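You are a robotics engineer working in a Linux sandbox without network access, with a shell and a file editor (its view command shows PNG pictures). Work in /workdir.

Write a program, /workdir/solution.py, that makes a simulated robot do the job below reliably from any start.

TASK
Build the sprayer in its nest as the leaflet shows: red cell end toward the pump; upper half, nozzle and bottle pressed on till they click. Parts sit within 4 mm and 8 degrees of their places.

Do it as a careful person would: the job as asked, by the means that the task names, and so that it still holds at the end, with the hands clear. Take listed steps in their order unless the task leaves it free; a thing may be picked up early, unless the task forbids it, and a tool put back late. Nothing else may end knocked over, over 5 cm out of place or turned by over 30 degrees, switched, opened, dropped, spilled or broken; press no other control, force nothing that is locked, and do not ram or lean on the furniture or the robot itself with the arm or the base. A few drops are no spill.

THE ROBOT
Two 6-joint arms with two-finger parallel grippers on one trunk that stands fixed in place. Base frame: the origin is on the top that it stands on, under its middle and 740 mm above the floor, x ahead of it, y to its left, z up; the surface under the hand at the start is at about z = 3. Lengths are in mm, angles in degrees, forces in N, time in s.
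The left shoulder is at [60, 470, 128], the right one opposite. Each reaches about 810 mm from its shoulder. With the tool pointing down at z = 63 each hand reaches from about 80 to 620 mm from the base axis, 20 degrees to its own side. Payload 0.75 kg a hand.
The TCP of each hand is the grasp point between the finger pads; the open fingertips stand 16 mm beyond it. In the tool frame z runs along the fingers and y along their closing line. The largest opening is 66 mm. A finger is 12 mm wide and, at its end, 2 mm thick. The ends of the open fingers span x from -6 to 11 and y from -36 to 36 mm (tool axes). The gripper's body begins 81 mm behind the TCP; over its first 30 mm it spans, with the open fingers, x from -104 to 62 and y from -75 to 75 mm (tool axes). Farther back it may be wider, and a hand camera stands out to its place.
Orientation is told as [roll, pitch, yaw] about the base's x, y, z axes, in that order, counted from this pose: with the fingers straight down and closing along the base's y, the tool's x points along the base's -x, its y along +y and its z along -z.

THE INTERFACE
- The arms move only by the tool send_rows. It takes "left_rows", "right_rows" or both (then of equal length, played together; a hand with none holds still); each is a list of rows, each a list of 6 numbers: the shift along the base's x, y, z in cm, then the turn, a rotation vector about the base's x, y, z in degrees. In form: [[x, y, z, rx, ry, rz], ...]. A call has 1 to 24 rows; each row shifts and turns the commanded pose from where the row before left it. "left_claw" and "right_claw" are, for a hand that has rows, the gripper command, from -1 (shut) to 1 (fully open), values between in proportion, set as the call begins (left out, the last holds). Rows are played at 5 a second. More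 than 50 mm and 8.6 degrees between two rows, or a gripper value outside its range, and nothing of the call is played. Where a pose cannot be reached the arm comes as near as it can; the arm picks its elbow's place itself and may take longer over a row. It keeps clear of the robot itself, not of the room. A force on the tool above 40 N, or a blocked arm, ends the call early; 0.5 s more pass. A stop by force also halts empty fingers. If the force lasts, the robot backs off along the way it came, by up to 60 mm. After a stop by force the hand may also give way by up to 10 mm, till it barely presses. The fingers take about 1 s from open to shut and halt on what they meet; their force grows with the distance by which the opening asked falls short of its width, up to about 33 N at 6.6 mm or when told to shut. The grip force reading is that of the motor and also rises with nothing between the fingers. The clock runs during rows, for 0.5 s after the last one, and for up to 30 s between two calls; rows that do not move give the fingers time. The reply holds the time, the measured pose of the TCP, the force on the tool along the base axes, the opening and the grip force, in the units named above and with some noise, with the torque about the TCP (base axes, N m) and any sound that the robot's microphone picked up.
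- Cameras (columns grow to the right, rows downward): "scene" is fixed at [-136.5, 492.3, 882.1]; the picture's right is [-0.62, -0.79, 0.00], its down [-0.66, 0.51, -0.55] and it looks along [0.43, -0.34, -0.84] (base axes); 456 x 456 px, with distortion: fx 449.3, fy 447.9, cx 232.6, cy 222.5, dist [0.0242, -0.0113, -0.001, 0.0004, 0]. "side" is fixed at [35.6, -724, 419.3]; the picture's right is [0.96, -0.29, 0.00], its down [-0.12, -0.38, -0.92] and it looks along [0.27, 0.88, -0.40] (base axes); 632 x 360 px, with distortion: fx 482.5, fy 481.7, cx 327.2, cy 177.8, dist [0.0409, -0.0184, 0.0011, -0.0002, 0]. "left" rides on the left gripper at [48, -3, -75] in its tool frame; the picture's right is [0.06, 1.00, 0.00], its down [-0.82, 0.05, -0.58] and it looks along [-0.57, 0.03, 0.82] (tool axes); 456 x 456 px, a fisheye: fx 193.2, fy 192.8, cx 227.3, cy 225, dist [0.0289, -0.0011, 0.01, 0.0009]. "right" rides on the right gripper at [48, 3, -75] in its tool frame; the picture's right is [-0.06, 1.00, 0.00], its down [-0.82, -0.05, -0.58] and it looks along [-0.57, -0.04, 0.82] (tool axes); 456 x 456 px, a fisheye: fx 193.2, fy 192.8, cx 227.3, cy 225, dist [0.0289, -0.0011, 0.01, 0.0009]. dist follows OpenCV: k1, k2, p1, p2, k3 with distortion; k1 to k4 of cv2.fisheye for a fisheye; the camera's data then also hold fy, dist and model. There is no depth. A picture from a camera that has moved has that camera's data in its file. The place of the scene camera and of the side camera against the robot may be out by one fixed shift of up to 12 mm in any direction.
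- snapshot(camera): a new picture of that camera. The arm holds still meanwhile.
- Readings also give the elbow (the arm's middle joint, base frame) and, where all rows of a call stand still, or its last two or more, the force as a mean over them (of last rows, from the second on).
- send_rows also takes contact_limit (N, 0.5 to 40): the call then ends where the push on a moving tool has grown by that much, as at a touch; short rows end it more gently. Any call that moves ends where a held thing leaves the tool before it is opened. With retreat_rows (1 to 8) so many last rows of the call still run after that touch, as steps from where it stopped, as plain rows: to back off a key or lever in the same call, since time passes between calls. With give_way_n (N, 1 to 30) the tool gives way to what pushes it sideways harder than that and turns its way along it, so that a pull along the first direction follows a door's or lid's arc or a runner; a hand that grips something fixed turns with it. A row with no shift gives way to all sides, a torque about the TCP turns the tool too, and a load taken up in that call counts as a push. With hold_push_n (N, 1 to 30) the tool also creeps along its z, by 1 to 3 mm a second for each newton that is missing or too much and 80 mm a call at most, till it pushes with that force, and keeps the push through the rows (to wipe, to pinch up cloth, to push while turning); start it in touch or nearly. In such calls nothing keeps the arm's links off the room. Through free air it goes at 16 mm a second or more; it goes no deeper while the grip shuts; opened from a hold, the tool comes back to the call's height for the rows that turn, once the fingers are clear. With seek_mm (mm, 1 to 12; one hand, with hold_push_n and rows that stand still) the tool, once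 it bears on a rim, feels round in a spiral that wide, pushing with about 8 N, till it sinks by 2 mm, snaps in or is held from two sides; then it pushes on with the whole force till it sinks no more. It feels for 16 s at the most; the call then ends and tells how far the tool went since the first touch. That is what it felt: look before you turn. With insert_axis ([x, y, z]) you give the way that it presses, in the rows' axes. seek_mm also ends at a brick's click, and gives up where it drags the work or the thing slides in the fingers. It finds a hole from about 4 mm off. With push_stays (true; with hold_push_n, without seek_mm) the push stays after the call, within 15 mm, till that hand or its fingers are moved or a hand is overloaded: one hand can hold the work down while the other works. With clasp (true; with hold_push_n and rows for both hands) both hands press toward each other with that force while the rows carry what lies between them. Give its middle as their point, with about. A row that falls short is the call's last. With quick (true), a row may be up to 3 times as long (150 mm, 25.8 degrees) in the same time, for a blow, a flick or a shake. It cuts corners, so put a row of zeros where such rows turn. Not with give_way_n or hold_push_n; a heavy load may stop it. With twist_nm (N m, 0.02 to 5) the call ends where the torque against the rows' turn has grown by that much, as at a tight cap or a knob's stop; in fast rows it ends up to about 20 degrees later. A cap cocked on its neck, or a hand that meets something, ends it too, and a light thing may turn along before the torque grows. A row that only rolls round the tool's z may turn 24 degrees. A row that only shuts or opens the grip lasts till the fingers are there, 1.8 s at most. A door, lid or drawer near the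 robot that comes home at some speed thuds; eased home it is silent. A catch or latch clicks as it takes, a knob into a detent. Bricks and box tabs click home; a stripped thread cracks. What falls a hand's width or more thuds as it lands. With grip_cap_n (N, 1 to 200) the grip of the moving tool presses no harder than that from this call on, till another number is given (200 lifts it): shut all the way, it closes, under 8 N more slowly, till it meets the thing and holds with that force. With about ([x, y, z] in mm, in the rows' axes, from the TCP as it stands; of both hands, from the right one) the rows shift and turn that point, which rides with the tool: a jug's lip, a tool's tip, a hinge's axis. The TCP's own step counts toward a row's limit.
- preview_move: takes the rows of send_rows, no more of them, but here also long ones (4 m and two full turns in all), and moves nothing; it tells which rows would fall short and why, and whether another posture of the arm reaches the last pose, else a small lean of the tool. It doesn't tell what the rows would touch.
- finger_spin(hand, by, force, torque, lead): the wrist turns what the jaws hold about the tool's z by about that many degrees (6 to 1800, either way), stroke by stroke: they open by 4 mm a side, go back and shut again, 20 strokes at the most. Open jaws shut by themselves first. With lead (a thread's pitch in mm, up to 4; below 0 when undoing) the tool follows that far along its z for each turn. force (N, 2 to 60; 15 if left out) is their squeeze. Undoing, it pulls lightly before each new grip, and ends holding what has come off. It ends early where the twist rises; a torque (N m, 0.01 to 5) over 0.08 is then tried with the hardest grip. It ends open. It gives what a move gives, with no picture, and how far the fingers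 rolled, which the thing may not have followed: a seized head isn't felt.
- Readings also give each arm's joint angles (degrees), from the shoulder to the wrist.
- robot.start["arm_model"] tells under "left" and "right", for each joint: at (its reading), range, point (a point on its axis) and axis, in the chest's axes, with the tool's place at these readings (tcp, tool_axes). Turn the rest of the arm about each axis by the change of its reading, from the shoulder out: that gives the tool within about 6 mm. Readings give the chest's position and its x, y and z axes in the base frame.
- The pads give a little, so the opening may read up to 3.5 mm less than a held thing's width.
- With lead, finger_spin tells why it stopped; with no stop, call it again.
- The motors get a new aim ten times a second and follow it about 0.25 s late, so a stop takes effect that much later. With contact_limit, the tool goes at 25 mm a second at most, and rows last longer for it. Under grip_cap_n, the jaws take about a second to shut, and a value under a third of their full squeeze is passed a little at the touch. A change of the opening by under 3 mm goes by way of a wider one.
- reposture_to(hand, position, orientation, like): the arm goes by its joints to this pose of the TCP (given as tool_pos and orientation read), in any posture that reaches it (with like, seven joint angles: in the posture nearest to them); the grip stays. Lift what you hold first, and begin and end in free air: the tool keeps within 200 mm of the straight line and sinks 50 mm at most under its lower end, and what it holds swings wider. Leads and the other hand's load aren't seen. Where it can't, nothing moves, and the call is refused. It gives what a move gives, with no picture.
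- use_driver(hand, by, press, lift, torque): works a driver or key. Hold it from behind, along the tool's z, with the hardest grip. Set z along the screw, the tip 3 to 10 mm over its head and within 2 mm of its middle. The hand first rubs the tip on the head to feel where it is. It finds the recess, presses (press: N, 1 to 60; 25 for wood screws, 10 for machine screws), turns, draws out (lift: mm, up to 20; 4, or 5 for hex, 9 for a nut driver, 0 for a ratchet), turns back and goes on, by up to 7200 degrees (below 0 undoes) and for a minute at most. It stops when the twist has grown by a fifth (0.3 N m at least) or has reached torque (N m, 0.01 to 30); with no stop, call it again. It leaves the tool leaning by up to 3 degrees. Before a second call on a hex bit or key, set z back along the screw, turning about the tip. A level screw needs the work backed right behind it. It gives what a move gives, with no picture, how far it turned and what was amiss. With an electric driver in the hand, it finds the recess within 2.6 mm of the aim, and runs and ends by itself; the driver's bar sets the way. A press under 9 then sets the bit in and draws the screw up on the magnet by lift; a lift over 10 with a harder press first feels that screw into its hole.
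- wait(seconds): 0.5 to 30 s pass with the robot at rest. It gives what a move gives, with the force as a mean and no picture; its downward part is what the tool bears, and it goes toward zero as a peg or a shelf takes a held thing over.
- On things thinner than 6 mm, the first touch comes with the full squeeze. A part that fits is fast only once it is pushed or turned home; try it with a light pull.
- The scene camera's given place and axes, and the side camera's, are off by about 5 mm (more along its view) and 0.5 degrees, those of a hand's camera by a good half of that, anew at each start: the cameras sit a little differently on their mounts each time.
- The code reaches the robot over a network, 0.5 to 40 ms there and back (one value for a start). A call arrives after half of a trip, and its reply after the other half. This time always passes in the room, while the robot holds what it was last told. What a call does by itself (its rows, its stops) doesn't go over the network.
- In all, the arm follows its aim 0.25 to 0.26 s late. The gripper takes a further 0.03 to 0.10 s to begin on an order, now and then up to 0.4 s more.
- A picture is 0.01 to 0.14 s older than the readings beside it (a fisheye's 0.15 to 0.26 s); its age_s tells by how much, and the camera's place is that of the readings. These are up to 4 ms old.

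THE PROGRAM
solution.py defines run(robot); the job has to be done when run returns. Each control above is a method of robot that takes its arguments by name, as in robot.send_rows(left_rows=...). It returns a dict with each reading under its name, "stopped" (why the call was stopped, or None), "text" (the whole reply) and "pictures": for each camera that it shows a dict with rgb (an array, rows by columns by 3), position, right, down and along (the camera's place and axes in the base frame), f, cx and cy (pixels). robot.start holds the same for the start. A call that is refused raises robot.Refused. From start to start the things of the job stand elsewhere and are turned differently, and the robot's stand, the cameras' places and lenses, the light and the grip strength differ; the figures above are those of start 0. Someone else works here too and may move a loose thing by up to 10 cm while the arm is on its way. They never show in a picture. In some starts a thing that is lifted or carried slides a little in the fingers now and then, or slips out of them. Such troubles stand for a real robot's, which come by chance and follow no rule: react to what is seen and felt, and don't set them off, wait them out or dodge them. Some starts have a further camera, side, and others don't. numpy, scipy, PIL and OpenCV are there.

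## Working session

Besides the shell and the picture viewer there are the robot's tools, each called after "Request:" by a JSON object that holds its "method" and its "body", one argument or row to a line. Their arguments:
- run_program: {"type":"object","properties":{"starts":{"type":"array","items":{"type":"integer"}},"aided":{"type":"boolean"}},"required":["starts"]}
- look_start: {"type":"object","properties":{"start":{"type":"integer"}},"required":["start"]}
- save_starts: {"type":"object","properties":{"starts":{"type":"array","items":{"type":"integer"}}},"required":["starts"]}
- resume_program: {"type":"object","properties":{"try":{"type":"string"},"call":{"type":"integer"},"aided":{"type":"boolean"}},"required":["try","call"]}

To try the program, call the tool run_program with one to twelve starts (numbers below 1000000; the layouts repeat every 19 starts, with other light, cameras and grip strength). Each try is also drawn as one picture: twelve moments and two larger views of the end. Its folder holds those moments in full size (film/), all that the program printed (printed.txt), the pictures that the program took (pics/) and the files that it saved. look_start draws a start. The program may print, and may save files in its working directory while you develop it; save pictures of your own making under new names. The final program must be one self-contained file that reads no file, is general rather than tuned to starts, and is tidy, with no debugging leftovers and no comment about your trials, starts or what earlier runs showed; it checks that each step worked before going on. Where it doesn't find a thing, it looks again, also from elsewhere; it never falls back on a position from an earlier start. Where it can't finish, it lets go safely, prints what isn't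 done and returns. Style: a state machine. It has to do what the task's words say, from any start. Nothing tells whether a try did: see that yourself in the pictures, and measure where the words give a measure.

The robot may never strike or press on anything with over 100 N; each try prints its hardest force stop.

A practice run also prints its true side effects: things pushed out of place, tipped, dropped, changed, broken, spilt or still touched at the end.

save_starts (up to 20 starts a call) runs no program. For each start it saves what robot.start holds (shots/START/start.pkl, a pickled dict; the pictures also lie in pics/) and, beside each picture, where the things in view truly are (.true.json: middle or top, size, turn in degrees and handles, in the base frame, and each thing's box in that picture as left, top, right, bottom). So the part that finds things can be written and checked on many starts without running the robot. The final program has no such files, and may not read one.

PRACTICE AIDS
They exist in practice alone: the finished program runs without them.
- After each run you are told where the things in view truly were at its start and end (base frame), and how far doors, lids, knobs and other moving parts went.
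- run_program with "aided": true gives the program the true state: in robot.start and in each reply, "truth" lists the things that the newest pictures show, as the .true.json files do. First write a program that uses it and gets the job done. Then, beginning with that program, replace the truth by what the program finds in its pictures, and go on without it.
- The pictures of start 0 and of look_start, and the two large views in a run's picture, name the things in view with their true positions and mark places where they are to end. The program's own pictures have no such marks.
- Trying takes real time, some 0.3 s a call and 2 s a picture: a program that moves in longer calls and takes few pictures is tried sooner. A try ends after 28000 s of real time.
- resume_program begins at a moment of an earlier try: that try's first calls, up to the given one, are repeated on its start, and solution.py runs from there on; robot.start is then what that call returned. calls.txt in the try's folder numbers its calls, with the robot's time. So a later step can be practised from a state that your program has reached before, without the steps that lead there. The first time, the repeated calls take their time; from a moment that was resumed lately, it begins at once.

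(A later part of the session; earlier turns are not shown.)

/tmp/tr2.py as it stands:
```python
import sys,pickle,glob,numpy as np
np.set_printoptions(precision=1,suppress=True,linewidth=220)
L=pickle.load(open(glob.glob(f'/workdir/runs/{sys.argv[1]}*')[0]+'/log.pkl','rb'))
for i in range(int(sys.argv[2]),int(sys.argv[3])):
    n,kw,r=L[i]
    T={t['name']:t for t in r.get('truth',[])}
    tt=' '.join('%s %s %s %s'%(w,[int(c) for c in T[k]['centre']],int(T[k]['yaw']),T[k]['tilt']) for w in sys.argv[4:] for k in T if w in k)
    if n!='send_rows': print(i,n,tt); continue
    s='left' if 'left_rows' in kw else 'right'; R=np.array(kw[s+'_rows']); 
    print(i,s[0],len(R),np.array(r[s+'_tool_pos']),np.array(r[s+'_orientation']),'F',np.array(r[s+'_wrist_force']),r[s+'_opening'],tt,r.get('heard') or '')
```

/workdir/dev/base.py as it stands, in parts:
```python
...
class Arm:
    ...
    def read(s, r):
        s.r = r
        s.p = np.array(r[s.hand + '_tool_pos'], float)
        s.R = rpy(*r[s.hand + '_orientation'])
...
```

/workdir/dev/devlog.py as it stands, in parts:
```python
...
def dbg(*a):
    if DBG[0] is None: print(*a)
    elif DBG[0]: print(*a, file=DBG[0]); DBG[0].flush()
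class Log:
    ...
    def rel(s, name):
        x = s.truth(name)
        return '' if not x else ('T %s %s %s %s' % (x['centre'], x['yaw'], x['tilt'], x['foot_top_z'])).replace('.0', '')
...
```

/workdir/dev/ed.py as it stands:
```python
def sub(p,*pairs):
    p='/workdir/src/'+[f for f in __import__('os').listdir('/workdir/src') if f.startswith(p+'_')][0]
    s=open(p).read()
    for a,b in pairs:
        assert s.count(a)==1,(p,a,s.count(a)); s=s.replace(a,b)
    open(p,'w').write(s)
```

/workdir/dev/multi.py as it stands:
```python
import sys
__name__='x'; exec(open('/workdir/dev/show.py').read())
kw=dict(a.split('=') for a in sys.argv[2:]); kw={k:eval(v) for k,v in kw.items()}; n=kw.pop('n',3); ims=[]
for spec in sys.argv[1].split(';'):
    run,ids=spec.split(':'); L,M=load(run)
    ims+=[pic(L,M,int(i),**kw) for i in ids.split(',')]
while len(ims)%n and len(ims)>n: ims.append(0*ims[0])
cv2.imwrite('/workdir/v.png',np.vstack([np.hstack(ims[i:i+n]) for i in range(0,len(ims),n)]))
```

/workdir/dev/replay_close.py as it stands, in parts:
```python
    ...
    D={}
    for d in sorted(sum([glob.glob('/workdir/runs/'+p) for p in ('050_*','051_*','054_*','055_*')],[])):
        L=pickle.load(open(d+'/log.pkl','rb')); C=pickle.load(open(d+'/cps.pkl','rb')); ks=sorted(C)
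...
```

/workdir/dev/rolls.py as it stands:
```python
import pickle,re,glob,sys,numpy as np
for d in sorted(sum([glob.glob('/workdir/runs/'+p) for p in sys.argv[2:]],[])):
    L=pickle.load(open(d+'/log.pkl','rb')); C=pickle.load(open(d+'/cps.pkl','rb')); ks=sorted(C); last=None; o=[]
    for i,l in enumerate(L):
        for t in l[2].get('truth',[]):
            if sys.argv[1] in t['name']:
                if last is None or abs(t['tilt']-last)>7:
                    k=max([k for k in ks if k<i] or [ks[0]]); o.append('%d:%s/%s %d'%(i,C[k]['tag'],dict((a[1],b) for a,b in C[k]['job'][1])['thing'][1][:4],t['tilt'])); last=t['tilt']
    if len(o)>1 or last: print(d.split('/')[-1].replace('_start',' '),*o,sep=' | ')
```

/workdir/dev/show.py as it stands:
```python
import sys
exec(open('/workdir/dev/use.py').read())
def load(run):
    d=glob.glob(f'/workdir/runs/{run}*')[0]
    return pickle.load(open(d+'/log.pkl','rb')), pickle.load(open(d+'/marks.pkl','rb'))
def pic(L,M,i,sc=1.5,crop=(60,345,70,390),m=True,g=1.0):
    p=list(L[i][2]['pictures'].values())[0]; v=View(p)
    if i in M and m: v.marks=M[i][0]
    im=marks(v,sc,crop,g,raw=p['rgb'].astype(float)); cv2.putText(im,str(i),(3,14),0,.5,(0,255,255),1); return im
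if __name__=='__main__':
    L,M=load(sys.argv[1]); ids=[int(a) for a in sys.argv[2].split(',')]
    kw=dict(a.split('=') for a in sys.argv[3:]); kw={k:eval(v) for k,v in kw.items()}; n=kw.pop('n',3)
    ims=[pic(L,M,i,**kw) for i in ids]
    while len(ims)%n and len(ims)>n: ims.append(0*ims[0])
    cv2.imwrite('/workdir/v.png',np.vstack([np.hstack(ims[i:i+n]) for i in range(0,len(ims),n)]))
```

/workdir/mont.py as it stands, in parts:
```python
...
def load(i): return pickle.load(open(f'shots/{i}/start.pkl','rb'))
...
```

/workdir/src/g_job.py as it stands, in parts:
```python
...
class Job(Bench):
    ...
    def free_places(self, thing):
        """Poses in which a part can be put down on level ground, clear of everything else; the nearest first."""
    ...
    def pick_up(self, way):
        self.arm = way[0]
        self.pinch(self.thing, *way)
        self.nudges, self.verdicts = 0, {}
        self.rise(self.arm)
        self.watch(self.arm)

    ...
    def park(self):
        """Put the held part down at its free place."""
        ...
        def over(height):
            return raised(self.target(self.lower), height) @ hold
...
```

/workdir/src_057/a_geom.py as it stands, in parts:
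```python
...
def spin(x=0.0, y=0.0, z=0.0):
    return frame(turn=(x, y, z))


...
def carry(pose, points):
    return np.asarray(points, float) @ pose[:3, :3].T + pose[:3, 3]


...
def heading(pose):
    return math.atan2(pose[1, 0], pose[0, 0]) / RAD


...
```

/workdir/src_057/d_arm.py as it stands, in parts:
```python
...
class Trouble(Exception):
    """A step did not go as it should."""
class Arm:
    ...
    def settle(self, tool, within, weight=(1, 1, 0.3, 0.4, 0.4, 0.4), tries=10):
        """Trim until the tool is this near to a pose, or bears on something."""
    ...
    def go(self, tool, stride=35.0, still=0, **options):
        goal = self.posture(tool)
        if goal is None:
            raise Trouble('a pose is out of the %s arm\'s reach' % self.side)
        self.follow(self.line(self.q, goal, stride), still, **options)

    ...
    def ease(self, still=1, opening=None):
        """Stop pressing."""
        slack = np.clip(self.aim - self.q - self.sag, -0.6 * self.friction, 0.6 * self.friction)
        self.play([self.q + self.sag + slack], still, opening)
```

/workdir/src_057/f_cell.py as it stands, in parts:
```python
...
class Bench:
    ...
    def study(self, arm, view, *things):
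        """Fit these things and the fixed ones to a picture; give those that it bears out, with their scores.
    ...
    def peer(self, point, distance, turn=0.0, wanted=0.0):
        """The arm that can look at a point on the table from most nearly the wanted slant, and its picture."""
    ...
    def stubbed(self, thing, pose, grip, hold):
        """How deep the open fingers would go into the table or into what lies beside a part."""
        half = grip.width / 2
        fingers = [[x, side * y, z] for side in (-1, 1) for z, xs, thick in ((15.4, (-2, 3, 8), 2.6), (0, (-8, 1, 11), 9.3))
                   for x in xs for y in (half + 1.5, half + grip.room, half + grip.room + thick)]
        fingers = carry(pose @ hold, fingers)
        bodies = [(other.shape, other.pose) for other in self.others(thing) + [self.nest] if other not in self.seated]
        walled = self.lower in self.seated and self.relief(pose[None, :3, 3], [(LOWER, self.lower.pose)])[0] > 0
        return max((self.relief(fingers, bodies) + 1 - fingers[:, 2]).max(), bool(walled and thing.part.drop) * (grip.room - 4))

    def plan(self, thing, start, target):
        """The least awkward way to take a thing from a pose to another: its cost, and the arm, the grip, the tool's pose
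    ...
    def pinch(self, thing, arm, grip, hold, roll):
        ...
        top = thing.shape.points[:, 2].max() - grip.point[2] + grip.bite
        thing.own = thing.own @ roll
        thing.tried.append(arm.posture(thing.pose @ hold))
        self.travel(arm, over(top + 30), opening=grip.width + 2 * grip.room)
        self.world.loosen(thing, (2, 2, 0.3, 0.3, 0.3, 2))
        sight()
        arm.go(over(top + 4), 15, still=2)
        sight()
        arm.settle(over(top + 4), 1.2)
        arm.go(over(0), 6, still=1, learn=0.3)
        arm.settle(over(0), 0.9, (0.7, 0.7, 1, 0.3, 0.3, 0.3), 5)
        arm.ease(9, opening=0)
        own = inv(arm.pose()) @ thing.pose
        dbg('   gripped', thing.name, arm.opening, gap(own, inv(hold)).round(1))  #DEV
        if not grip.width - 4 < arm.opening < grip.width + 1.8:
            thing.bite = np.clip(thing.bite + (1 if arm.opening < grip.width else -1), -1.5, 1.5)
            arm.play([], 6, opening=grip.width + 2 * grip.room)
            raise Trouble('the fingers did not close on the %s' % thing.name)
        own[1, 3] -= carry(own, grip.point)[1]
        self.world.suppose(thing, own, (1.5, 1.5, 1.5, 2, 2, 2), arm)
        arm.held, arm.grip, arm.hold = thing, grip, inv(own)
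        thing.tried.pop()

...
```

View /workdir/v.png

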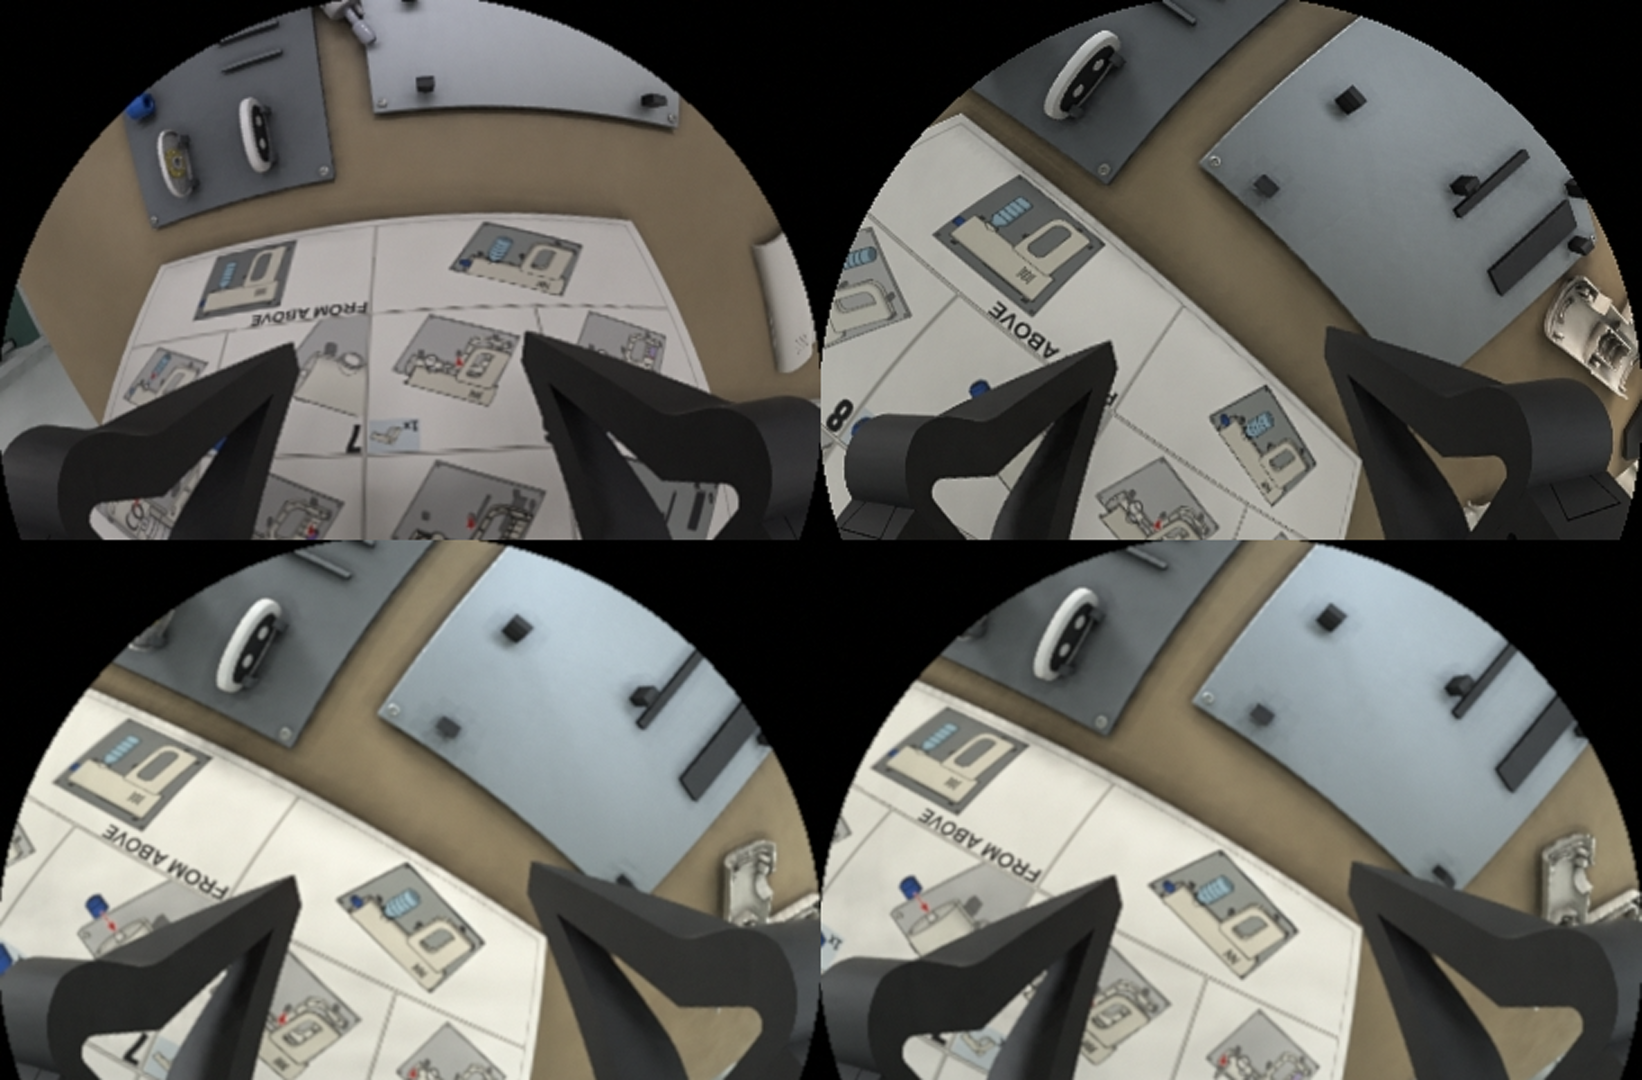

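```bash
cd /workdir; echo 115; grep -B22 "SETBACK a latch" runs/057_start115/dbg.txt | grep -v settle | cut -c1-130; grep "HEARD\|STATE press\|STATE close" runs/057_start115/dbg.txt | tr '\n' ' '; echo; echo 116; grep -B14 "SETBACK the lower half has left" runs/057_start116/dbg.txt | cut -c1-150; grep -B42 "SETBACK the muzzle" runs/057_start116/dbg.txt | grep -v "look\|settle" | cut -c1-130; echo 123; grep -B12 -A12 "SETBACK the left arm" runs/057_start123/dbg.txt | cut -c1-130; python dev/closes.py "057_*"
```

```text
115
   touch 6.9 F 2.4 19.2 lag 2.3
STATE choose upper half call 382
STATE fetch nozzle call 382
   plan nozzle 2.1 right [ 0 -1  0] 7 lean 17 roll 0.0
   look 385 r nest 1.00/0.22 nozzle 0.95/1.00
   look 387 r nest 1.00/0.13 nozzle 0.89/1.00
   gripped nozzle 16.3 [ 0.3 -0.2  0.7 -0.4 -1.  -0.5]
   look 394 r nest 1.00/0.26 nozzle 1.00/0.63
STATE push nozzle call 394
   look 396 r nest 1.00/0.31 lower half 0.71/0.44 nozzle 1.00/0.63
   look 398 r nest 0.99/0.29 lower half 0.85/0.40 nozzle 1.00/0.62
   look 401 r nest 0.98/0.27 lower half 0.86/0.33 nozzle 1.00/0.63
   offset nozzle [ -0.2 -18.8   0.6  -0.   -0.    0.1] T [343, -147, 28] 0 90 [18, 38]
   push [ -0.7 -16.7  -1.1  -0.    0.   -0.1] [-3.4 -3.5  0.3]
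   push [ -0.1 -13.3  -0.5   0.1   0.   -0.2] [-4.  -3.5  0.1]
   push [ -0.5 -10.4  -0.4  -0.3  -0.    0.4] [-4.1 -3.9  0.4]
   HEARD pop 0
   push [ 0.5 -6.6 -0.2 -0.  -0.  -0. ] [-3.5 -3.6  1. ]
SETBACK a latch has come undone
STATE close upper half call 347    HEARD snap 1 STATE press upper half call 366    HEARD pop 0 STATE press nozzle call 426    HEARD snap 1    HEARD snap 2    HEARD snap 3 
116
   look 94 r nest 0.88/0.27 lower half 0.81/0.43 cell 0.61/0.63
   look 97 r nest 0.88/0.23 lower half 0.81/0.41 cell 0.63/0.63
   look 99 r nest 0.86/0.22 lower half 0.77/0.41 cell 0.65/0.62
   settle 9 [ 0.3 -0.6  0.3 -0.2 -0.5 -0. ]
STATE check cell call 112
   look 113 r nest 0.95/0.36 lower half 0.21/0.66 cell 1.00/1.00
   look 116 l nest 0.73/0.44 lower half 0.22/0.87 cell 0.73/1.00
   offset cell [ 1.3  4.  -0.5 -0.   0.5  3.7] T [245, 64, 24] -86 4 [16, 31]
   look 118 l nest 0.84/0.40 lower half 0.21/0.81 cell 0.89/1.00
   offset cell [ 1.4  4.  -0.6 -0.   0.7  3.7] T [245, 64, 24] -86 4 [16, 31]
STATE inspect cell call 118
   look 121 r nest 0.73/0.44 lower half 0.14/0.97
   look 123 r nest 0.83/0.48 lower half 0.11/0.81
   look 127 l nest 0.89/0.61 lower half 0.23/0.94
SETBACK the lower half has left its seat
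   widened muzzle plate 0 [0.5  0.68] [0.67 0.65]
   touch 0.1 F 13.9 17.98 lag 1.6
   touch -0.0 F -1.2 6.59 lag 0.9
   widened muzzle plate 0 [0.48 0.64] [0.66 0.58]
   touch 4.4 F -3.2 6.48 lag 1.3
   widened muzzle plate -12 [0.49 0.57] [0.72 0.55]
   felt 1.8 0.05
   offset muzzle plate [ 0.1  1.2  6.9 -1.3 11.7 -0.1] T [343, -119, 32] 1 90 [9, 55]
   widened muzzle plate 0 [0.66 0.6 ] [0.87 0.56]
   touch 8.1 F -0.9 8.23 lag 1.3
   felt -1.11 2.96
   offset muzzle plate [-0.2 -0.6  2.6 -0.7  0.8  0.2] T [344, -118, 29] 1 90 [9, 48]
   touch 7.4 F 1.6 7.82 lag 1.5
   felt -1.13 0.02
   offset muzzle plate [ 0.4 -0.7  2.6 -0.3 -0.   0.2] T [344, -119, 29] 1 91 [9, 48]
   widened muzzle plate 0 [0.3  0.59] [0.66 0.62]
   touch 6.5 F -2.8 8.33 lag 1.4
   felt 0.63 -1.73
   offset muzzle plate [ 0.6  1.8  4.7 -0.  -0.4  0.4] T [343, -117, 30] 2 91 [10, 51]
   touch 9.0 F -2.2 7.63 lag 1.3
   felt -0.73 1.37
   offset muzzle plate [-1.8 -1.3  3.5 -0.2  0.8 -0.1] T [340, -120, 29] 1 91 [8, 50]
SETBACK the muzzle plate does not go down into its groove
123
   guess 9 pump 0.57 [-32.  41.  11.] -11 0.28/0.80 mark nan
   guess 9 pump 0.57 [-31.  41.  13.] 171 0.48/0.65 mark nan
   guess 9 cell 0.88 [118.   6.  14.] -14 1.00/1.00 mark -2.5
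   guess 9 cell 0.88 [118.   6.  15.] 166 1.00/1.00 mark 2.5
STATE choose cell call 9
STATE move_aside cell call 9
   plan cell 0.1 left [0 0 0] 9 lean 1 roll 0.0
   look 11 l nest 0.84/0.44 cell 1.00/0.94
   look 13 l nest 1.00/0.27 cell 0.91/0.97
   settle 0 [ 0.4 -2.4 -1.3 -0.3 -0.3 -0.4]
   settle 0 [  0.8  -0.8 -15.9   0.1   0.   -0.4]
CUT left stopped in row 2 (left hand): the force on the tool passed its limit at 46 N (the readings are from after the stop); the 
SETBACK the left arm was stopped: stopped in row 2 (left hand): the force on the tool passed its limit at 46 N (the readings are f
STATE recover cell call 16
STATE choose cell call 20
STATE move_aside cell call 20
   plan cell 1.6 left [0 0 0] 9 lean 10 roll 0.0
   plan cell 2.2 left [0 0 0] 9 lean 0 roll 0.0
   plan cell 1.6 left [0 0 0] 9 lean 10 roll 0.0
   plan cell 1.6 left [0 0 0] 9 lean 10 roll 0.0
   plan cell 2.2 left [0 0 0] 9 lean 0 roll 0.0
   plan cell 2.1 left [0 0 0] 9 lean 0 roll 0.0
   look 22 l nest 0.85/0.46 cell 0.83/1.00
   look 24 l nest 0.80/0.37 cell 0.77/1.00
   settle 0 [-0.3  1.   0.9  0.1 -0.7  0.3]
0 057 114 r | P
1 057 115 r | P P
2 057 116 r | P
3 057 117 r | P
4 057 118 r | P
5 057 119 r | -3.8/-3,x2,z5 0.5/1,x-1,z1 P
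6 057 120 r | P
7 057 121 r | P
8 057 122 r | -2.1/-1,x1,z4 P
9 057 123 r | -7.1/-4,x0,z5 0.6/0,x0,z1 P
10 057 124 r | P
18 057 132 r | P
3 err [ 0.3 -1.7  2.5] [0.4 1.  0.5] true [ 1.  -2.7  4.7] [0.8 1.2 0.5]
```

```bash
cd /workdir; for r in 119 123; do awk '/STATE close/{f=1} /STATE release upper/{f=0} f' runs/057_start$r/dbg.txt | cut -c1-130; done; python /tmp/tr2.py 057_start123 11 17 cell | cut -c1-150; python dev/multi.py "057_start123:11,13" sc=1.4 n=2 "crop=(0,345,20,436)"
```

```text
STATE close upper half call 366
   look 370 r nest 0.99/0.30 upper half 0.85/0.89
   look 373 r nest 0.99/0.29 upper half 0.90/0.85
   settle 0 [-0.3  1.  -1.9  0.1  0.1 -0. ]
   look 375 r nest 0.97/0.29 upper half 0.95/0.84
   settle 9 [ 0.3 -0.1  0.5 -0.1  0.3 -0.2]
   touch 3.9 F -0.2 9.64 lag 1.7
   look 392 r nest 0.95/0.28 upper half 0.90/0.83
   offset upper half [ 2.7 -3.8  7.  -1.1 -2.   0.8] T [337, 27, 43] -89 2 [28, 58]
   look 395 r nest 0.95/0.27 upper half 0.88/0.86
   settle 0 [ 0.  -0.2  0.6 -0.1 -0.1 -0.1]
   look 397 r nest 0.97/0.27 upper half 0.94/0.85
   settle 1 [-0.1  0.2 -0.5 -0.2  0.  -0.1]
   touch 6.6 F -1.8 7.0 lag 1.3
   look 406 r nest 0.95/0.28 upper half 0.90/0.78
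   offset upper half [-1.8  0.5  2.5 -0.3 -0.5  0.2] T [332, 33, 39] -90 1 [28, 51]
STATE close upper half call 415
   look 418 r nest 0.80/0.24 upper half 0.85/0.80
   look 421 r nest 0.81/0.21 upper half 0.92/0.84
   settle 0 [-1.   0.6 -0.4  0.4  0.5  0. ]
   look 423 r nest 0.80/0.24 upper half 0.89/0.84
   settle 3 [-0.   0.7  0.5  0.1  0.1  0.1]
   touch 3.3 F 0.4 8.79 lag 0.8
   look 432 r nest 0.78/0.21 upper half 0.82/0.81
   offset upper half [-0.3 -7.1  8.1 -1.3 -2.2 -0.1] T [134, 25, 43] -90 2 [28, 58]
   look 435 r nest 0.79/0.19 upper half 0.86/0.82
   settle 1 [ 0.6  1.4 -0.2  0.2  0.1  0.1]
   look 438 r nest 0.82/0.22 upper half 0.92/0.84
   settle 2 [-0.4 -0.4  0.7  0.1  0.1 -0.1]
   touch 6.2 F 0.8 6.49 lag 1.3
   widened upper half 0 [0.69 0.78] [0.87 0.79]
   look 447 r nest 0.86/0.31 upper half 0.87/0.79
   offset upper half [-0.1  0.6  2.5 -1.1 -0.5  0.1] T [134, 31, 39] -90 1 [28, 51]
11 snapshot cell [120, 7, 15] 76 0
12 l 4 [124.    9.4  43.6] [  0.6   1.  -12.6] F [-0.2 -0.9 14.2] 32.0 cell [120, 7, 15] 76 0 
13 snapshot cell [120, 7, 15] 76 0
14 l 4 [123.7   8.2  43.7] [  0.2   0.6 -12.6] F [-3.5 17.  31.8] 34.6 cell [120, 7, 15] 76 0 
15 l 10 [124.6  11.1  43.5] [  0.8   0.8 -12.4] F [ 0.9 -0.1  0.2] 32.7 cell [120, 7, 15] 76 0 
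16 reposture_to cell [120, 7, 15] 76 0
```

View /workdir/v.png

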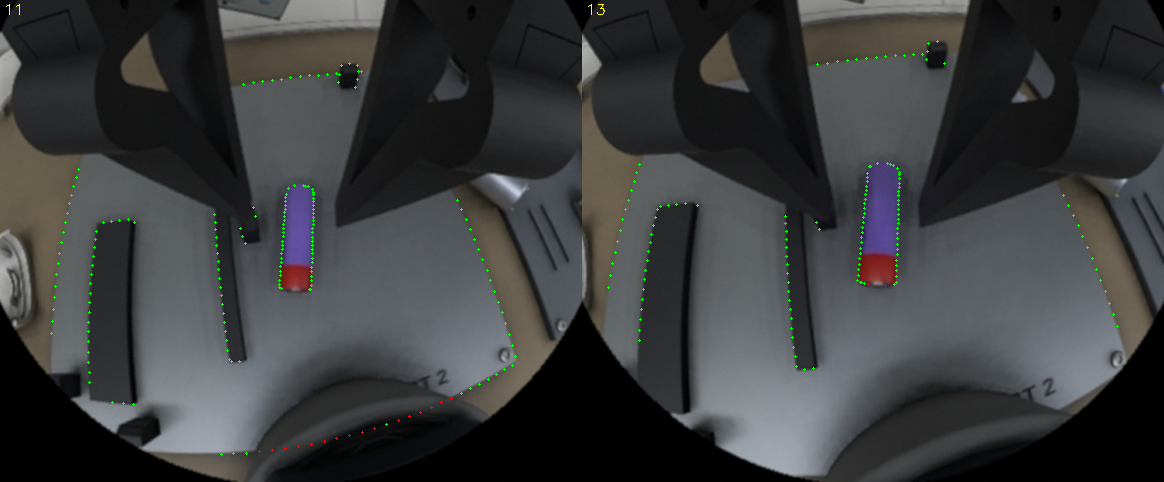

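```bash
cd /workdir; python /tmp/tr2.py 057_start123 418 434 upper lower | cut -c1-150; python /tmp/tr2.py 057_start119 373 394 upper lower | cut -c1-150; rm /tmp/close_cache.pkl; sed -i "s/'054_\*','055_\*')/'054_*','055_*','057_*')/" dev/replay_close.py; python dev/replay_close.py "057"
```

```text
418 snapshot upper [133, 32, 71] -90 0 lower [134, 30, 18] -90 0
419 l 4 [131.8 107.1  69.7] [-0.2  0.7 -2.2] F [ 0.5 -0.6  3. ] 34.8 upper [135, 31, 60] -90 0 lower [134, 30, 18] -90 0 
420 l 4 [131.1 105.5  59.7] [-0.5  0.1 -2.1] F [-0.1 -1.4  3.3] 34.8 upper [134, 30, 50] -90 1 lower [134, 30, 18] -90 0 
421 snapshot upper [134, 30, 50] -90 1 lower [134, 30, 18] -90 0
422 l 4 [129.8 105.   54.4] [-1.2  0.5 -2.1] F [-0.4 -0.9  2.2] 34.8 upper [133, 29, 45] -90 1 lower [134, 30, 18] -90 0 
423 snapshot upper [133, 29, 45] -90 1 lower [134, 30, 18] -90 0
424 l 2 [130.2 105.6  55.8] [-1.6  0.2 -2.3] F [ 1.1 -7.1 -1.8] 34.8 upper [133, 30, 47] -90 2 lower [134, 30, 18] -90 0 
425 l 2 [130.6 106.3  54.8] [-1.   0.2 -1.8] F [-1.5  5.7 -0.7] 34.8 upper [135, 30, 45] -89 1 lower [134, 30, 18] -90 0 
426 l 2 [130.5 104.   55.1] [-1.3  0.3 -2.2] F [-1.2  5.3  0.4] 34.8 upper [134, 28, 46] -90 1 lower [134, 30, 18] -90 0 
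427 l 3 [130.7 103.2  54.7] [-1.4  0.3 -2.2] F [-0.9  2.5  1.9] 34.8 upper [134, 27, 46] -90 2 lower [134, 30, 18] -90 0 
428 l 3 [130.2 102.5  52.8] [-1.2  0.3 -2.2] F [-1.9  4.5  1.2] 34.8 upper [134, 27, 44] -90 2 lower [134, 30, 18] -90 0 
429 l 3 [130.  101.5  51.7] [-1.2  0.4 -2.3] F [-2.   6.3  3.6] 34.7 upper [134, 25, 43] -90 2 lower [134, 29, 18] -90 0 
430 l 3 [130.  101.3  51.7] [-1.2  0.4 -2.3] F [-1.6  4.9  4.7] 34.7 upper [134, 25, 43] -90 2 lower [134, 29, 18] -90 0 
431 l 3 [130.1 100.7  51.8] [-1.   0.5 -2.3] F [-1.6  8.7  9. ] 34.7 upper [134, 25, 43] -90 2 lower [134, 29, 18] -90 0 
432 snapshot upper [134, 25, 43] -90 2 lower [134, 29, 18] -90 0
433 l 3 [131.6  99.6  58.3] [-0.9  0.5 -2.3] F [ 0.2 -1.4 -4.4] 34.7 upper [135, 24, 49] -90 2 lower [134, 29, 18] -90 0 
373 snapshot upper [334, 29, 52] -90 1 lower [334, 32, 18] -90 0
374 l 5 [333.7 104.9  53.3] [ 0.1 -0.3 -1.7] F [ 5.1 -6.7 -1.3] 33.2 upper [334, 29, 47] -90 1 lower [334, 32, 18] -90 0 
375 snapshot upper [334, 29, 47] -90 1 lower [334, 32, 18] -90 0
376 l 2 [334.9 105.9  53.4] [ 0.3 -0.6 -1.3] F [ 5.2 -7.  -1.7] 33.2 upper [335, 30, 46] -90 1 lower [334, 32, 18] -90 0 
377 l 2 [334.4 106.2  53. ] [ 0.4 -0.6 -1.6] F [ 4.8 -8.5 -2. ] 33.2 upper [334, 30, 46] -90 1 lower [334, 32, 18] -90 0 
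378 l 2 [334.  106.3  52.9] [ 0.4 -0.5 -1.2] F [ 5.2 -7.  -1.5] 33.2 upper [335, 30, 46] -90 1 lower [334, 32, 18] -90 0 
379 l 2 [333.2 105.4  53.3] [ 0.  -0.2 -1.8] F [ 3.8 -3.8 -2. ] 33.2 upper [333, 29, 46] -90 1 lower [334, 32, 18] -90 0 
380 l 2 [334.  104.5  53.1] [-0.3 -0.5 -1.4] F [ 5.3 -7.4 -1.3] 33.2 upper [334, 28, 47] -90 2 lower [334, 32, 18] -90 0 
381 l 2 [334.1 104.7  53.5] [-0.3 -0.6 -1.4] F [ 3.  -4.2 -1.9] 33.2 upper [335, 28, 47] -90 2 lower [334, 32, 18] -90 0 
382 l 2 [334.1 104.8  53.6] [-0.2 -0.6 -1.4] F [ 4.  -4.3 -2.5] 33.2 upper [335, 29, 47] -90 2 lower [334, 32, 18] -90 0 
383 l 2 [334.2 104.9  53.9] [-0.2 -0.6 -1.4] F [ 4.  -5.8 -2.4] 33.2 upper [335, 29, 47] -90 2 lower [334, 32, 18] -90 0 
384 l 2 [333.9 108.1  52.8] [ 0.8 -0.4 -1.3] F [-4.8  5.9 -1.4] 33.2 upper [334, 32, 45] -90 1 lower [334, 32, 18] -90 0 
385 l 2 [334.1 105.7  52.9] [ 0.3 -0.3 -1.2] F [-4.2  4.6 -0.2] 33.2 upper [335, 29, 46] -90 1 lower [334, 32, 18] -90 0 
386 l 3 [335.1 104.3  52.7] [ 0.  -0.5 -1.2] F [-1.8  2.1  0.5] 33.2 upper [336, 28, 46] -90 2 lower [334, 32, 18] -90 0 
387 l 3 [335.6 103.7  52. ] [-0.2 -0.6 -1.2] F [-1.8  2.3  2.8] 33.2 upper [336, 27, 46] -90 2 lower [334, 31, 18] -90 0 
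388 l 3 [335.9 103.8  50. ] [ 0.2 -0.3 -0.8] F [-1.7  2.9  4. ] 33.2 upper [337, 28, 44] -89 2 lower [335, 31, 18] -90 0 
389 l 3 [336.  103.3  49.7] [ 0.1 -0.3 -0.7] F [-2.3  2.3  6.2] 33.2 upper [337, 27, 44] -89 2 lower [335, 30, 18] -90 0 
390 l 3 [335.7 103.6  49.1] [ 0.1 -0.2 -0.7] F [-3.6  5.3  8.4] 33.2 upper [337, 27, 43] -89 2 lower [335, 30, 18] -90 0 
391 l 3 [335.7 103.6  49. ] [ 0.1 -0.2 -0.7] F [-3.7  3.5  9.3] 33.2 upper [337, 27, 43] -89 2 lower [335, 30, 18] -90 0 
392 snapshot upper [337, 27, 43] -89 2 lower [335, 30, 18] -90 0
393 l 3 [334.6 103.9  55.1] [ 0.2 -0.2 -0.9] F [ 0.4  0.3 -4.9] 33.2 upper [335, 28, 49] -90 2 lower [335, 30, 18] -90 0 
057_start115 [-2.4 -1.7 -2.3] [ 0.4 -2.3  1.4] [0.9  0.96 0.93] L [0.3 0.3 0.3 0.3] U [-2.1 -1.4 -2.1]
057_start117 [-1.5 -1.4 -2.2] [ 0.3 -2.2  0.7] [0.96 0.94 0.94] L [-0.1 -0.1 -0.1 -0.1] U [-1.4 -1.5 -2.4]
057_start121 [-2.2 -1.4 -1.9] [-1.1 -1.9  1. ] [0.88 0.88 0.93] L [0.1 0.1 0.1 0.1] U [-2.  -1.4 -2. ]
n 12 mean [-0.06 -1.24  0.73  0.35  0.35 -1.05] std [0.55 0.8  0.45 0.43 0.43 0.86] scores [0.87 0.9  0.91] [0.79 0.81 0.77]
```

```bash
cd /workdir; for r in 055_start109:185:205 055_start111:135:155; do IFS=: read a b c <<< "$r"; grep "STATE.*pump\|SETBACK\|plan pump\|gripped pump" runs/$a/dbg.txt | head -24 | cut -c1-90 | tr '\n' ';'; echo; python /tmp/tr2.py $a $b $c pump | grep snap; done; python dev/rolls.py cell "05[57]_*" | cut -c1-150
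```

```text
SETBACK the lower half has swung in the fingers;STATE find pump call 60;STATE choose pump call 75;STATE move_aside pump call 75;   plan pump 0.0 right [0 0 0] 9 lean 3 roll 0.0;   gripped pump 22.7 [ 0.6 -1.2 -0.7  0.7  0.4 -0.3];STATE park pump call 90;STATE choose pump call 101;STATE fetch pump call 189;   plan pump 0.0 left [0 0 0] 9 lean 0 roll 0.0;   gripped pump 22.6 [-0.3 -1.6  0.7  0.3 -0.8  0.1];STATE bed pump call 199;SETBACK the left arm was stopped: stopped in row 5 (left hand): the held thing left the to;STATE recover pump call 201;STATE inspect pump call 203;STATE choose pump call 205;STATE find pump call 205;STATE choose pump call 207;STATE fetch pump call 207;   plan pump 0.1 left [0 0 0] 9 lean 0 roll 0.0;   gripped pump 22.8 [ 0.4 -0.8 -0.6  0.5  0.4 -0.1];STATE bed pump call 218;STATE check pump call 229;STATE choose pump call 232;
187 snapshot pump [187, -36, 20] -90 0
189 snapshot pump [187, -36, 20] -90 0
191 snapshot pump [187, -36, 20] -90 0
193 snapshot pump [187, -36, 20] -90 0
199 snapshot pump [189, -33, 49] -89 2
STATE find pump call 13;STATE choose pump call 20;STATE fetch pump call 116;   plan pump 0.2 right [0 0 0] 9 lean 4 roll 0.0;   gripped pump 22.9 [-0.1  0.3  0.9 -0.3  0.2 -0.5];STATE bed pump call 128;STATE check pump call 149;STATE choose pump call 153;SETBACK the upper half has not clicked;SETBACK the upper half has not clicked;
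136 snapshot pump [293, 27, 33] -90 1
150 snapshot pump [294, 29, 28] -89 30
153 snapshot pump [294, 29, 28] -89 30
055 103 | 0:take_bearings/nest 0 | 97:bed/cell 36
055 105 | 0:take_bearings/nest 13 | 36:park/cell 0
055 108 | 0:take_bearings/nest 0 | 21:move_aside/cell 9 | 34:park/cell 0
055 109 | 0:take_bearings/nest 0 | 174:bed/cell 13 | 184:bed/cell 36
055 111 | 0:take_bearings/nest 11 | 147:bed/pump 0
055 112 | 0:take_bearings/nest 0 | 93:park/cell 27 | 101:park/cell 36 | 132:bed/cell 24 | 142:bed/cell 0
055 113 | 0:take_bearings/nest 16 | 89:bed/cell 36
057 119 | 0:take_bearings/nest 0 | 144:bed/cell 36
057 122 | 0:take_bearings/nest 0 | 81:fetch/cell 159 | 82:fetch/cell 150 | 115:bed/cell 180
057 124 | 0:take_bearings/nest 13 | 35:park/cell 0
057 132 | 0:take_bearings/nest 16 | 95:bed/cell 7 | 103:bed/cell 36
```

```bash
cd /workdir; python - <<'EOF'
exec(open('dev/ed.py').read())
sub('f',("""        half = grip.width / 2
        fingers = [[x, side * y, z] for side in (-1, 1) for z, xs, thick in ((15.4, (-2, 3, 8), 2.6), (0, (-8, 1, 11), 9.3))
                   for x in xs for y in (half + 1.5, half + grip.room, half + grip.room + thick)]
""","""        half, levels = grip.width / 2, ((15.4, (-2, 3, 8), 2.6), (7, (-7, 2, 12), 8), (0, (-10, 1, 13), 11))
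        fingers = [[x, side * y, z] for side in (-1, 1) for z, xs, thick in levels
                   for x in xs for y in (half + 1.5, half + grip.room, half + grip.room + thick)]
"""),("""        arm.settle(over(top + 4), 1.2)
        arm.go(over(0), 6, still=1, learn=0.3)
        arm.settle(over(0), 0.9, (0.7, 0.7, 1, 0.3, 0.3, 0.3), 5)
        arm.ease(9, opening=0)
""","""        arm.settle(over(top + 4), 1.2)
        for back in np.linspace(top + 4, 0, math.ceil((top + 4) / 8) + 1)[1:]:
            if arm.force[2] > 14:
                raise Trouble('a finger meets something beside the %s' % thing.name)
            arm.go(over(back), 6, still=1, learn=0.3 * (back == 0))
        arm.settle(over(0), 0.9, (0.7, 0.7, 1, 0.3, 0.3, 0.3), 5)
        arm.ease(9, opening=0)
"""))
EOF
python - <<'EOF'
import pickle,glob,re,numpy as np
F=[]
for d in glob.glob('/workdir/runs/05[457]_*'):
    L=pickle.load(open(d+'/log.pkl','rb')); C=pickle.load(open(d+'/cps.pkl','rb')); ks=sorted(C)
    for a,b in zip(ks,ks[1:]):
        if C[a]['tag'] in('fetch','move_aside'):
            sn=[i for i in range(a+1,b+1) if L[i][0]=='snapshot']
            if len(sn)<2: continue
            f=[]
            for i in range(sn[1]-1,b):
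                n,kw,r=L[i]
                if n!='send_rows': continue
                s='left' if 'left_rows' in kw else 'right'
                if kw.get(s+'_claw')==-1: break
                f.append(r.get(s+'_mean force',r[s+'_wrist_force'])[2])
            F.append((max(f),d[-12:],a))
F.sort(reverse=True); print(len(F),F[:12])
EOF
grep -n "STATE.*pump" runs/057_start114/dbg.txt
```

```text
407 [(31.8, '057_start123', 9), (29.5, '054_start104', 9), (16.3, '/055_start99', 136), (14.63, '055_start113', 650), (13.7, '054_start104', 24), (12.9, '055_start108', 10), (11.0, '055_start109', 75), (10.8, '057_start123', 20), (8.2, '057_start121', 123), (7.5, '054_start102', 11), (6.7, '057_start114', 31), (6.6, '/054_start93', 12)]
56:STATE find pump call 29
59:STATE choose pump call 31
60:STATE move_aside pump call 31
92:STATE park pump call 44
96:STATE choose pump call 58
152:STATE fetch pump call 129
160:STATE bed pump call 142
165:STATE check pump call 154
169:STATE choose pump call 157
```

```bash
cd /workdir; grep -n "back in np.linspace" src/f_cell.py; cat > x1.py <<'EOF'
def experiment(job):
    pump=job.thing; rec=[]
    for cycle in range(13):
        for side in (1,-1,0):
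            arm,view=job.peer(carry(pump.pose,(35,55*side,0)),140)
            if arm is None: dbg('NOVIEW'); continue
            seen=job.study(arm,view,pump)
            rec.append((cycle,side,len(job.robot.log)-1,view.pose.copy(),pump.pose.copy(),arm.pose(),seen.get(pump,0)))
            pickle.dump(rec,open('rec.pkl','wb'))
        dbg('CYCLE',cycle,job.robot.rel('pump'))
        best=(12,None,None)
        for pose in itertools.islice(job.free_places(pump),12):
            pose=pose@spin(x=-30); cost,way=job.plan(pump,pump.pose,pose)
            best=min(best,(cost,way,pose),key=lambda o:o[0])
        dbg('  cost',best[0],best[2][:3,3],heading(best[2]))
        job.parking=best[2]; job.pick_up(best[1]); job.park()
        pump.own=pump.own@spin(x=30)
EOF
./mk.sh 057_start114 129 x1.py
```

```text
388:        for back in np.linspace(top + 4, 0, math.ceil((top + 4) / 8) + 1)[1:]:
```

Request:
{"method": "resume_program", "body": {
  "try": "057_start114",
  "call": 129,
  "aided": true
}}

```text
start 114: the program ran to its end; ended at 678 s after 291 calls; force stops 0; side effects: none; picture: runs/058_start114/film.png
truly, at the start (base frame, mm): lower housing half middle [160.0, 267.0, 8.0], turned -68.0 degrees; sprayer pump middle [370.0, -110.0, 12.0], turned -8.0 degrees; purple battery cell middle [309.0, 49.0, 15.0], turned -113.0 degrees; flanged bottle collar middle [230.0, -211.0, 20.0], turned -90.0 degrees; black-keyed switch panel middle [395.0, -174.0, 23.0], turned 0.0 degrees; muzzle plate middle [395.0, -251.0, 23.0], turned 0.0 degrees; upper housing half middle [445.0, 387.0, 10.0], turned -85.0 degrees; spray nozzle middle [334.0, -277.0, 15.0], turned 0.0 degrees; sprayer bottle middle [239.0, -272.0, 24.0], turned -90.0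 degrees; sprayer leaflet middle [552.0, -105.0, 133.0], turned -88.0 degrees
truly, at the end (base frame, mm): lower housing half middle [284.0, 32.0, 18.0], turned -90.0 degrees; sprayer pump middle [220.0, -59.0, 20.0], turned -180.0 degrees; purple battery cell middle [245.0, 112.0, 23.0], turned -90.0 degrees; flanged bottle collar middle [230.0, -211.0, 20.0], turned -90.0 degrees; black-keyed switch panel middle [395.0, -174.0, 23.0], turned 0.0 degrees; muzzle plate middle [395.0, -251.0, 23.0], turned 0.0 degrees; upper housing half middle [445.0, 387.0, 10.0], turned -85.0 degrees; spray nozzle middle [334.0, -277.0, 15.0], turned 0.0 degrees; sprayer bottle middle [239.0, -272.0, 24.0], turned -90.0 degrees; sprayer leaflet middle [552.0, -105.0, 133.0], turned -88.0 degrees
428, in pick_up
    self.pinch(self.thing, *way)
    ~~~~~~~~~~^^^^^^^^^^^^^^^^^^
  File "solution.py", line 1214, in pinch
    sight()
    ~~~~~^^
  File "solution.py", line 1206, in sight
    raise Trouble('the %s is not where it was' % thing.name)
<run_path>.Trouble: the pump is not where it was
```

```bash
cd /workdir; grep -v "settle\|plan" runs/058_start114/dbg.txt | cut -c1-120 | head -110
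```

```text
   look 132 r nest 0.89/0.39 lower half 0.65/0.77 pump 0.94/1.00
   look 134 r nest 0.82/0.26 lower half 0.62/0.13 pump 0.98/0.89
   look 136 r nest 0.95/0.33 lower half 0.55/0.41 pump 0.92/1.00
CYCLE 0 T [135, -137, 12] -90 90 [0, 24]
  cost 0.045497601840712096 [235.76 -47.2   20.  ] -179.85610736899025
   look 138 r nest 0.96/0.24 pump 0.92/1.00
   look 140 r nest 0.97/0.16 pump 0.85/1.00
   gripped pump 23.0 [-0.6  0.2 -0.9  0.   0.  -0.2]
   look 147 r nest 0.98/0.23 pump 0.87/0.81
   look 149 r nest 0.88/0.27 lower half 0.70/0.47 pump 0.80/0.81
   touch 6.9 F 2.3 7.35 lag 1.2
   look 160 r nest 0.93/0.23 lower half 0.77/0.67 pump 0.91/0.97
   look 163 l nest 0.90/0.26 lower half 0.66/0.45 pump 0.85/0.90
   look 166 r nest 0.91/0.45 lower half 0.64/0.65 pump 0.93/1.00
CYCLE 1 T [219, -46, 20] 180 60 [4, 36]
  cost 0.10244941175304513 [235.83 -47.08  20.  ] -179.91557538078627
   look 168 r nest 0.91/0.37 lower half 0.62/0.49 pump 0.94/1.00
   look 170 r nest 0.91/0.31 lower half 0.58/0.46 pump 0.89/1.00
   gripped pump 23.3 [-0.2 -1.  -0.3  0.3 -0.1  0.2]
   look 179 r nest 0.93/0.26 lower half 0.56/0.39 pump 0.77/0.83
   look 181 r nest 0.90/0.26 lower half 0.63/0.44 pump 0.84/0.83
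   touch 9.1 F 2.2 6.7 lag 1.0
   look 192 r nest 0.89/0.22 lower half 0.75/0.70 pump 0.92/0.95
   look 195 l nest 0.91/0.27 lower half 0.72/0.44 pump 0.89/0.90
   look 198 r nest 0.90/0.43 lower half 0.57/0.67 pump 0.87/1.00
CYCLE 2 T [221, -47, 20] 180 30 [4, 36]
  cost 0.10192929199182586 [235.85 -46.96  20.  ] -179.9219218924825
   look 200 r nest 0.94/0.37 lower half 0.64/0.52 pump 0.88/1.00
   look 202 r nest 0.94/0.30 lower half 0.55/0.45 pump 0.91/1.00
   gripped pump 23.2 [ 0.4 -0.5 -0.2 -0.   0.2  0. ]
   look 209 r nest 0.95/0.28 lower half 0.59/0.41 pump 0.73/0.81
   look 211 r nest 0.90/0.26 lower half 0.66/0.45 pump 0.80/0.81
   touch 8.2 F 2.7 6.94 lag 1.1
   look 222 r nest 0.92/0.20 lower half 0.73/0.67 pump 0.95/0.98
   look 225 l nest 0.87/0.25 lower half 0.64/0.43 pump 0.92/0.94
   look 228 r nest 0.92/0.43 lower half 0.58/0.66 pump 0.86/1.00
CYCLE 3 T [220, -47, 20] 179 0 [8, 32]
  cost 0.1028718945489924 [235.87 -46.83  20.  ] -179.9194573066087
   look 230 r nest 0.93/0.37 lower half 0.66/0.49 pump 0.93/1.00
   look 232 r nest 0.90/0.30 lower half 0.59/0.46 pump 0.89/1.00
   gripped pump 23.2 [ 1.  -0.1 -0.7 -0.   0.   0.1]
   look 239 r nest 0.93/0.29 lower half 0.56/0.41 pump 0.77/0.82
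   look 241 r nest 0.89/0.27 lower half 0.74/0.46 pump 0.78/0.81
   touch 8.1 F 2.1 6.67 lag 1.1
   look 252 r nest 0.92/0.24 lower half 0.72/0.68 pump 0.93/0.97
   look 255 l nest 0.91/0.25 lower half 0.66/0.45 pump 0.90/0.90
   look 258 r nest 0.93/0.44 lower half 0.68/0.65 pump 0.90/1.00
CYCLE 4 T [220, -47, 20] 180 30 [4, 36]
  cost 0.10274771393155277 [235.87 -46.75  20.  ] -179.9238374928544
   look 260 r nest 0.92/0.36 lower half 0.67/0.48 pump 0.93/1.00
   look 262 r nest 0.93/0.30 lower half 0.58/0.44 pump 0.90/1.00
   gripped pump 23.0 [-1.   0.2 -0.3 -0.  -0.2  0.3]
   look 269 r nest 0.94/0.27 lower half 0.49/0.42 pump 0.77/0.81
   look 271 r nest 0.85/0.27 lower half 0.68/0.43 pump 0.79/0.81
   touch 8.4 F 2.6 7.74 lag 1.0
   look 282 r nest 0.92/0.23 lower half 0.74/0.66 pump 0.94/0.97
   look 285 l nest 0.95/0.24 lower half 0.65/0.45 pump 0.92/0.92
   look 288 r nest 0.92/0.42 lower half 0.57/0.68 pump 0.92/1.00
CYCLE 5 T [220, -47, 20] 180 60 [4, 36]
  cost 0.1025467084774505 [235.88 -46.69  20.  ] -179.92001458638399
   look 290 r nest 0.94/0.35 lower half 0.66/0.49 pump 0.92/1.00
   look 292 r nest 0.91/0.30 lower half 0.59/0.44 pump 0.87/1.00
   gripped pump 22.9 [ 0.1  0.4 -0.2 -0.5 -0.1  0.1]
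   look 302 r nest 0.91/0.29 lower half 0.60/0.40 pump 0.78/0.80
   look 304 r nest 0.92/0.26 lower half 0.69/0.46 pump 0.78/0.80
   touch 9.6 F 2.5 8.71 lag 1.3
   look 316 r nest 0.86/0.24 lower half 0.71/0.68 pump 0.93/0.97
   look 319 l nest 0.90/0.26 lower half 0.73/0.45 pump 0.87/0.90
   look 322 r nest 0.91/0.44 lower half 0.61/0.66 pump 0.95/1.00
CYCLE 6 T [219, -46, 20] 180 90 [8, 32]
  cost 0.10258949065214504 [235.95 -46.67  20.  ] -179.8767705786223
   look 324 r nest 0.92/0.38 lower half 0.66/0.54 pump 0.92/1.00
   look 326 r nest 0.92/0.30 lower half 0.59/0.45 pump 0.86/1.00
   gripped pump 23.1 [ 0.5 -0.1  0.4 -0.1 -0.   0.1]
   look 336 r nest 0.89/0.28 lower half 0.59/0.39 pump 0.76/0.81
   look 338 r nest 0.91/0.26 lower half 0.74/0.45 pump 0.85/0.81
   touch 7.3 F 2.0 6.26 lag 1.2
   look 349 r nest 0.84/0.24 lower half 0.72/0.67 pump 0.96/0.96
   look 352 l nest 0.90/0.24 lower half 0.68/0.45 pump 0.92/0.94
   look 355 r nest 0.90/0.43 lower half 0.63/0.67 pump 0.93/1.00
CYCLE 7 T [220, -46, 20] 180 120 [4, 36]
  cost 0.10267607817581408 [235.98 -46.62  20.  ] -179.9185617653207
   look 357 r nest 0.93/0.37 lower half 0.64/0.51 pump 0.91/1.00
   look 359 r nest 0.92/0.31 lower half 0.59/0.44 pump 0.91/1.00
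   gripped pump 23.4 [-0.7  0.7 -0.6 -0.1 -0.3  0.1]
   look 368 r nest 0.94/0.29 lower half 0.55/0.41 pump 0.81/0.83
   look 370 r nest 0.88/0.25 lower half 0.68/0.47 pump 0.85/0.83
   touch 8.2 F 2.2 6.02 lag 1.1
   look 381 r nest 0.92/0.24 lower half 0.68/0.66 pump 0.94/0.95
   look 384 l nest 0.91/0.24 lower half 0.64/0.44 pump 0.95/0.94
   look 387 r nest 0.96/0.40 lower half 0.66/0.66 pump 0.93/1.00
CYCLE 8 T [221, -47, 20] 179 150 [4, 36]
  cost 0.1030253832266842 [235.98 -46.56  20.  ] -179.91679419141707
   look 389 r nest 0.94/0.38 lower half 0.64/0.53 pump 0.90/1.00
   look 391 r nest 0.93/0.30 lower half 0.54/0.44 pump 0.87/1.00
   gripped pump 23.1 [ 0.5 -1.3 -0.3  0.1 -0.1  0. ]
   look 399 r nest 0.95/0.27 lower half 0.61/0.41 pump 0.73/0.81
   look 401 r nest 0.88/0.26 lower half 0.67/0.45 pump 0.80/0.81
   touch 8.2 F 2.4 7.13 lag 1.1
   look 412 r nest 0.90/0.24 lower half 0.71/0.67 pump 0.02/0.97
   look 415 l nest 0.92/0.24 lower half 0.63/0.45 pump 0.09/0.91
   look 418 r nest 0.91/0.42 lower half 0.66/0.65 pump 0.16/1.00
CYCLE 9 T [220, -59, 20] -180 124 [4, 37]
  cost 0.10250123566178115 [235.97 -46.56  20.  ] -179.91679419141707
   look 420 r nest 0.92/0.36 lower half 0.59/0.52 pump 0.08/1.00
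Traceback (most recent call last):
  File "solution.py", line 1914, in run
    (experiment(job) if 'experiment' in globals() else job.run(state))
     ~~~~~~~~~~^^^^^
  File "solution.py", line 1934, in experiment
```

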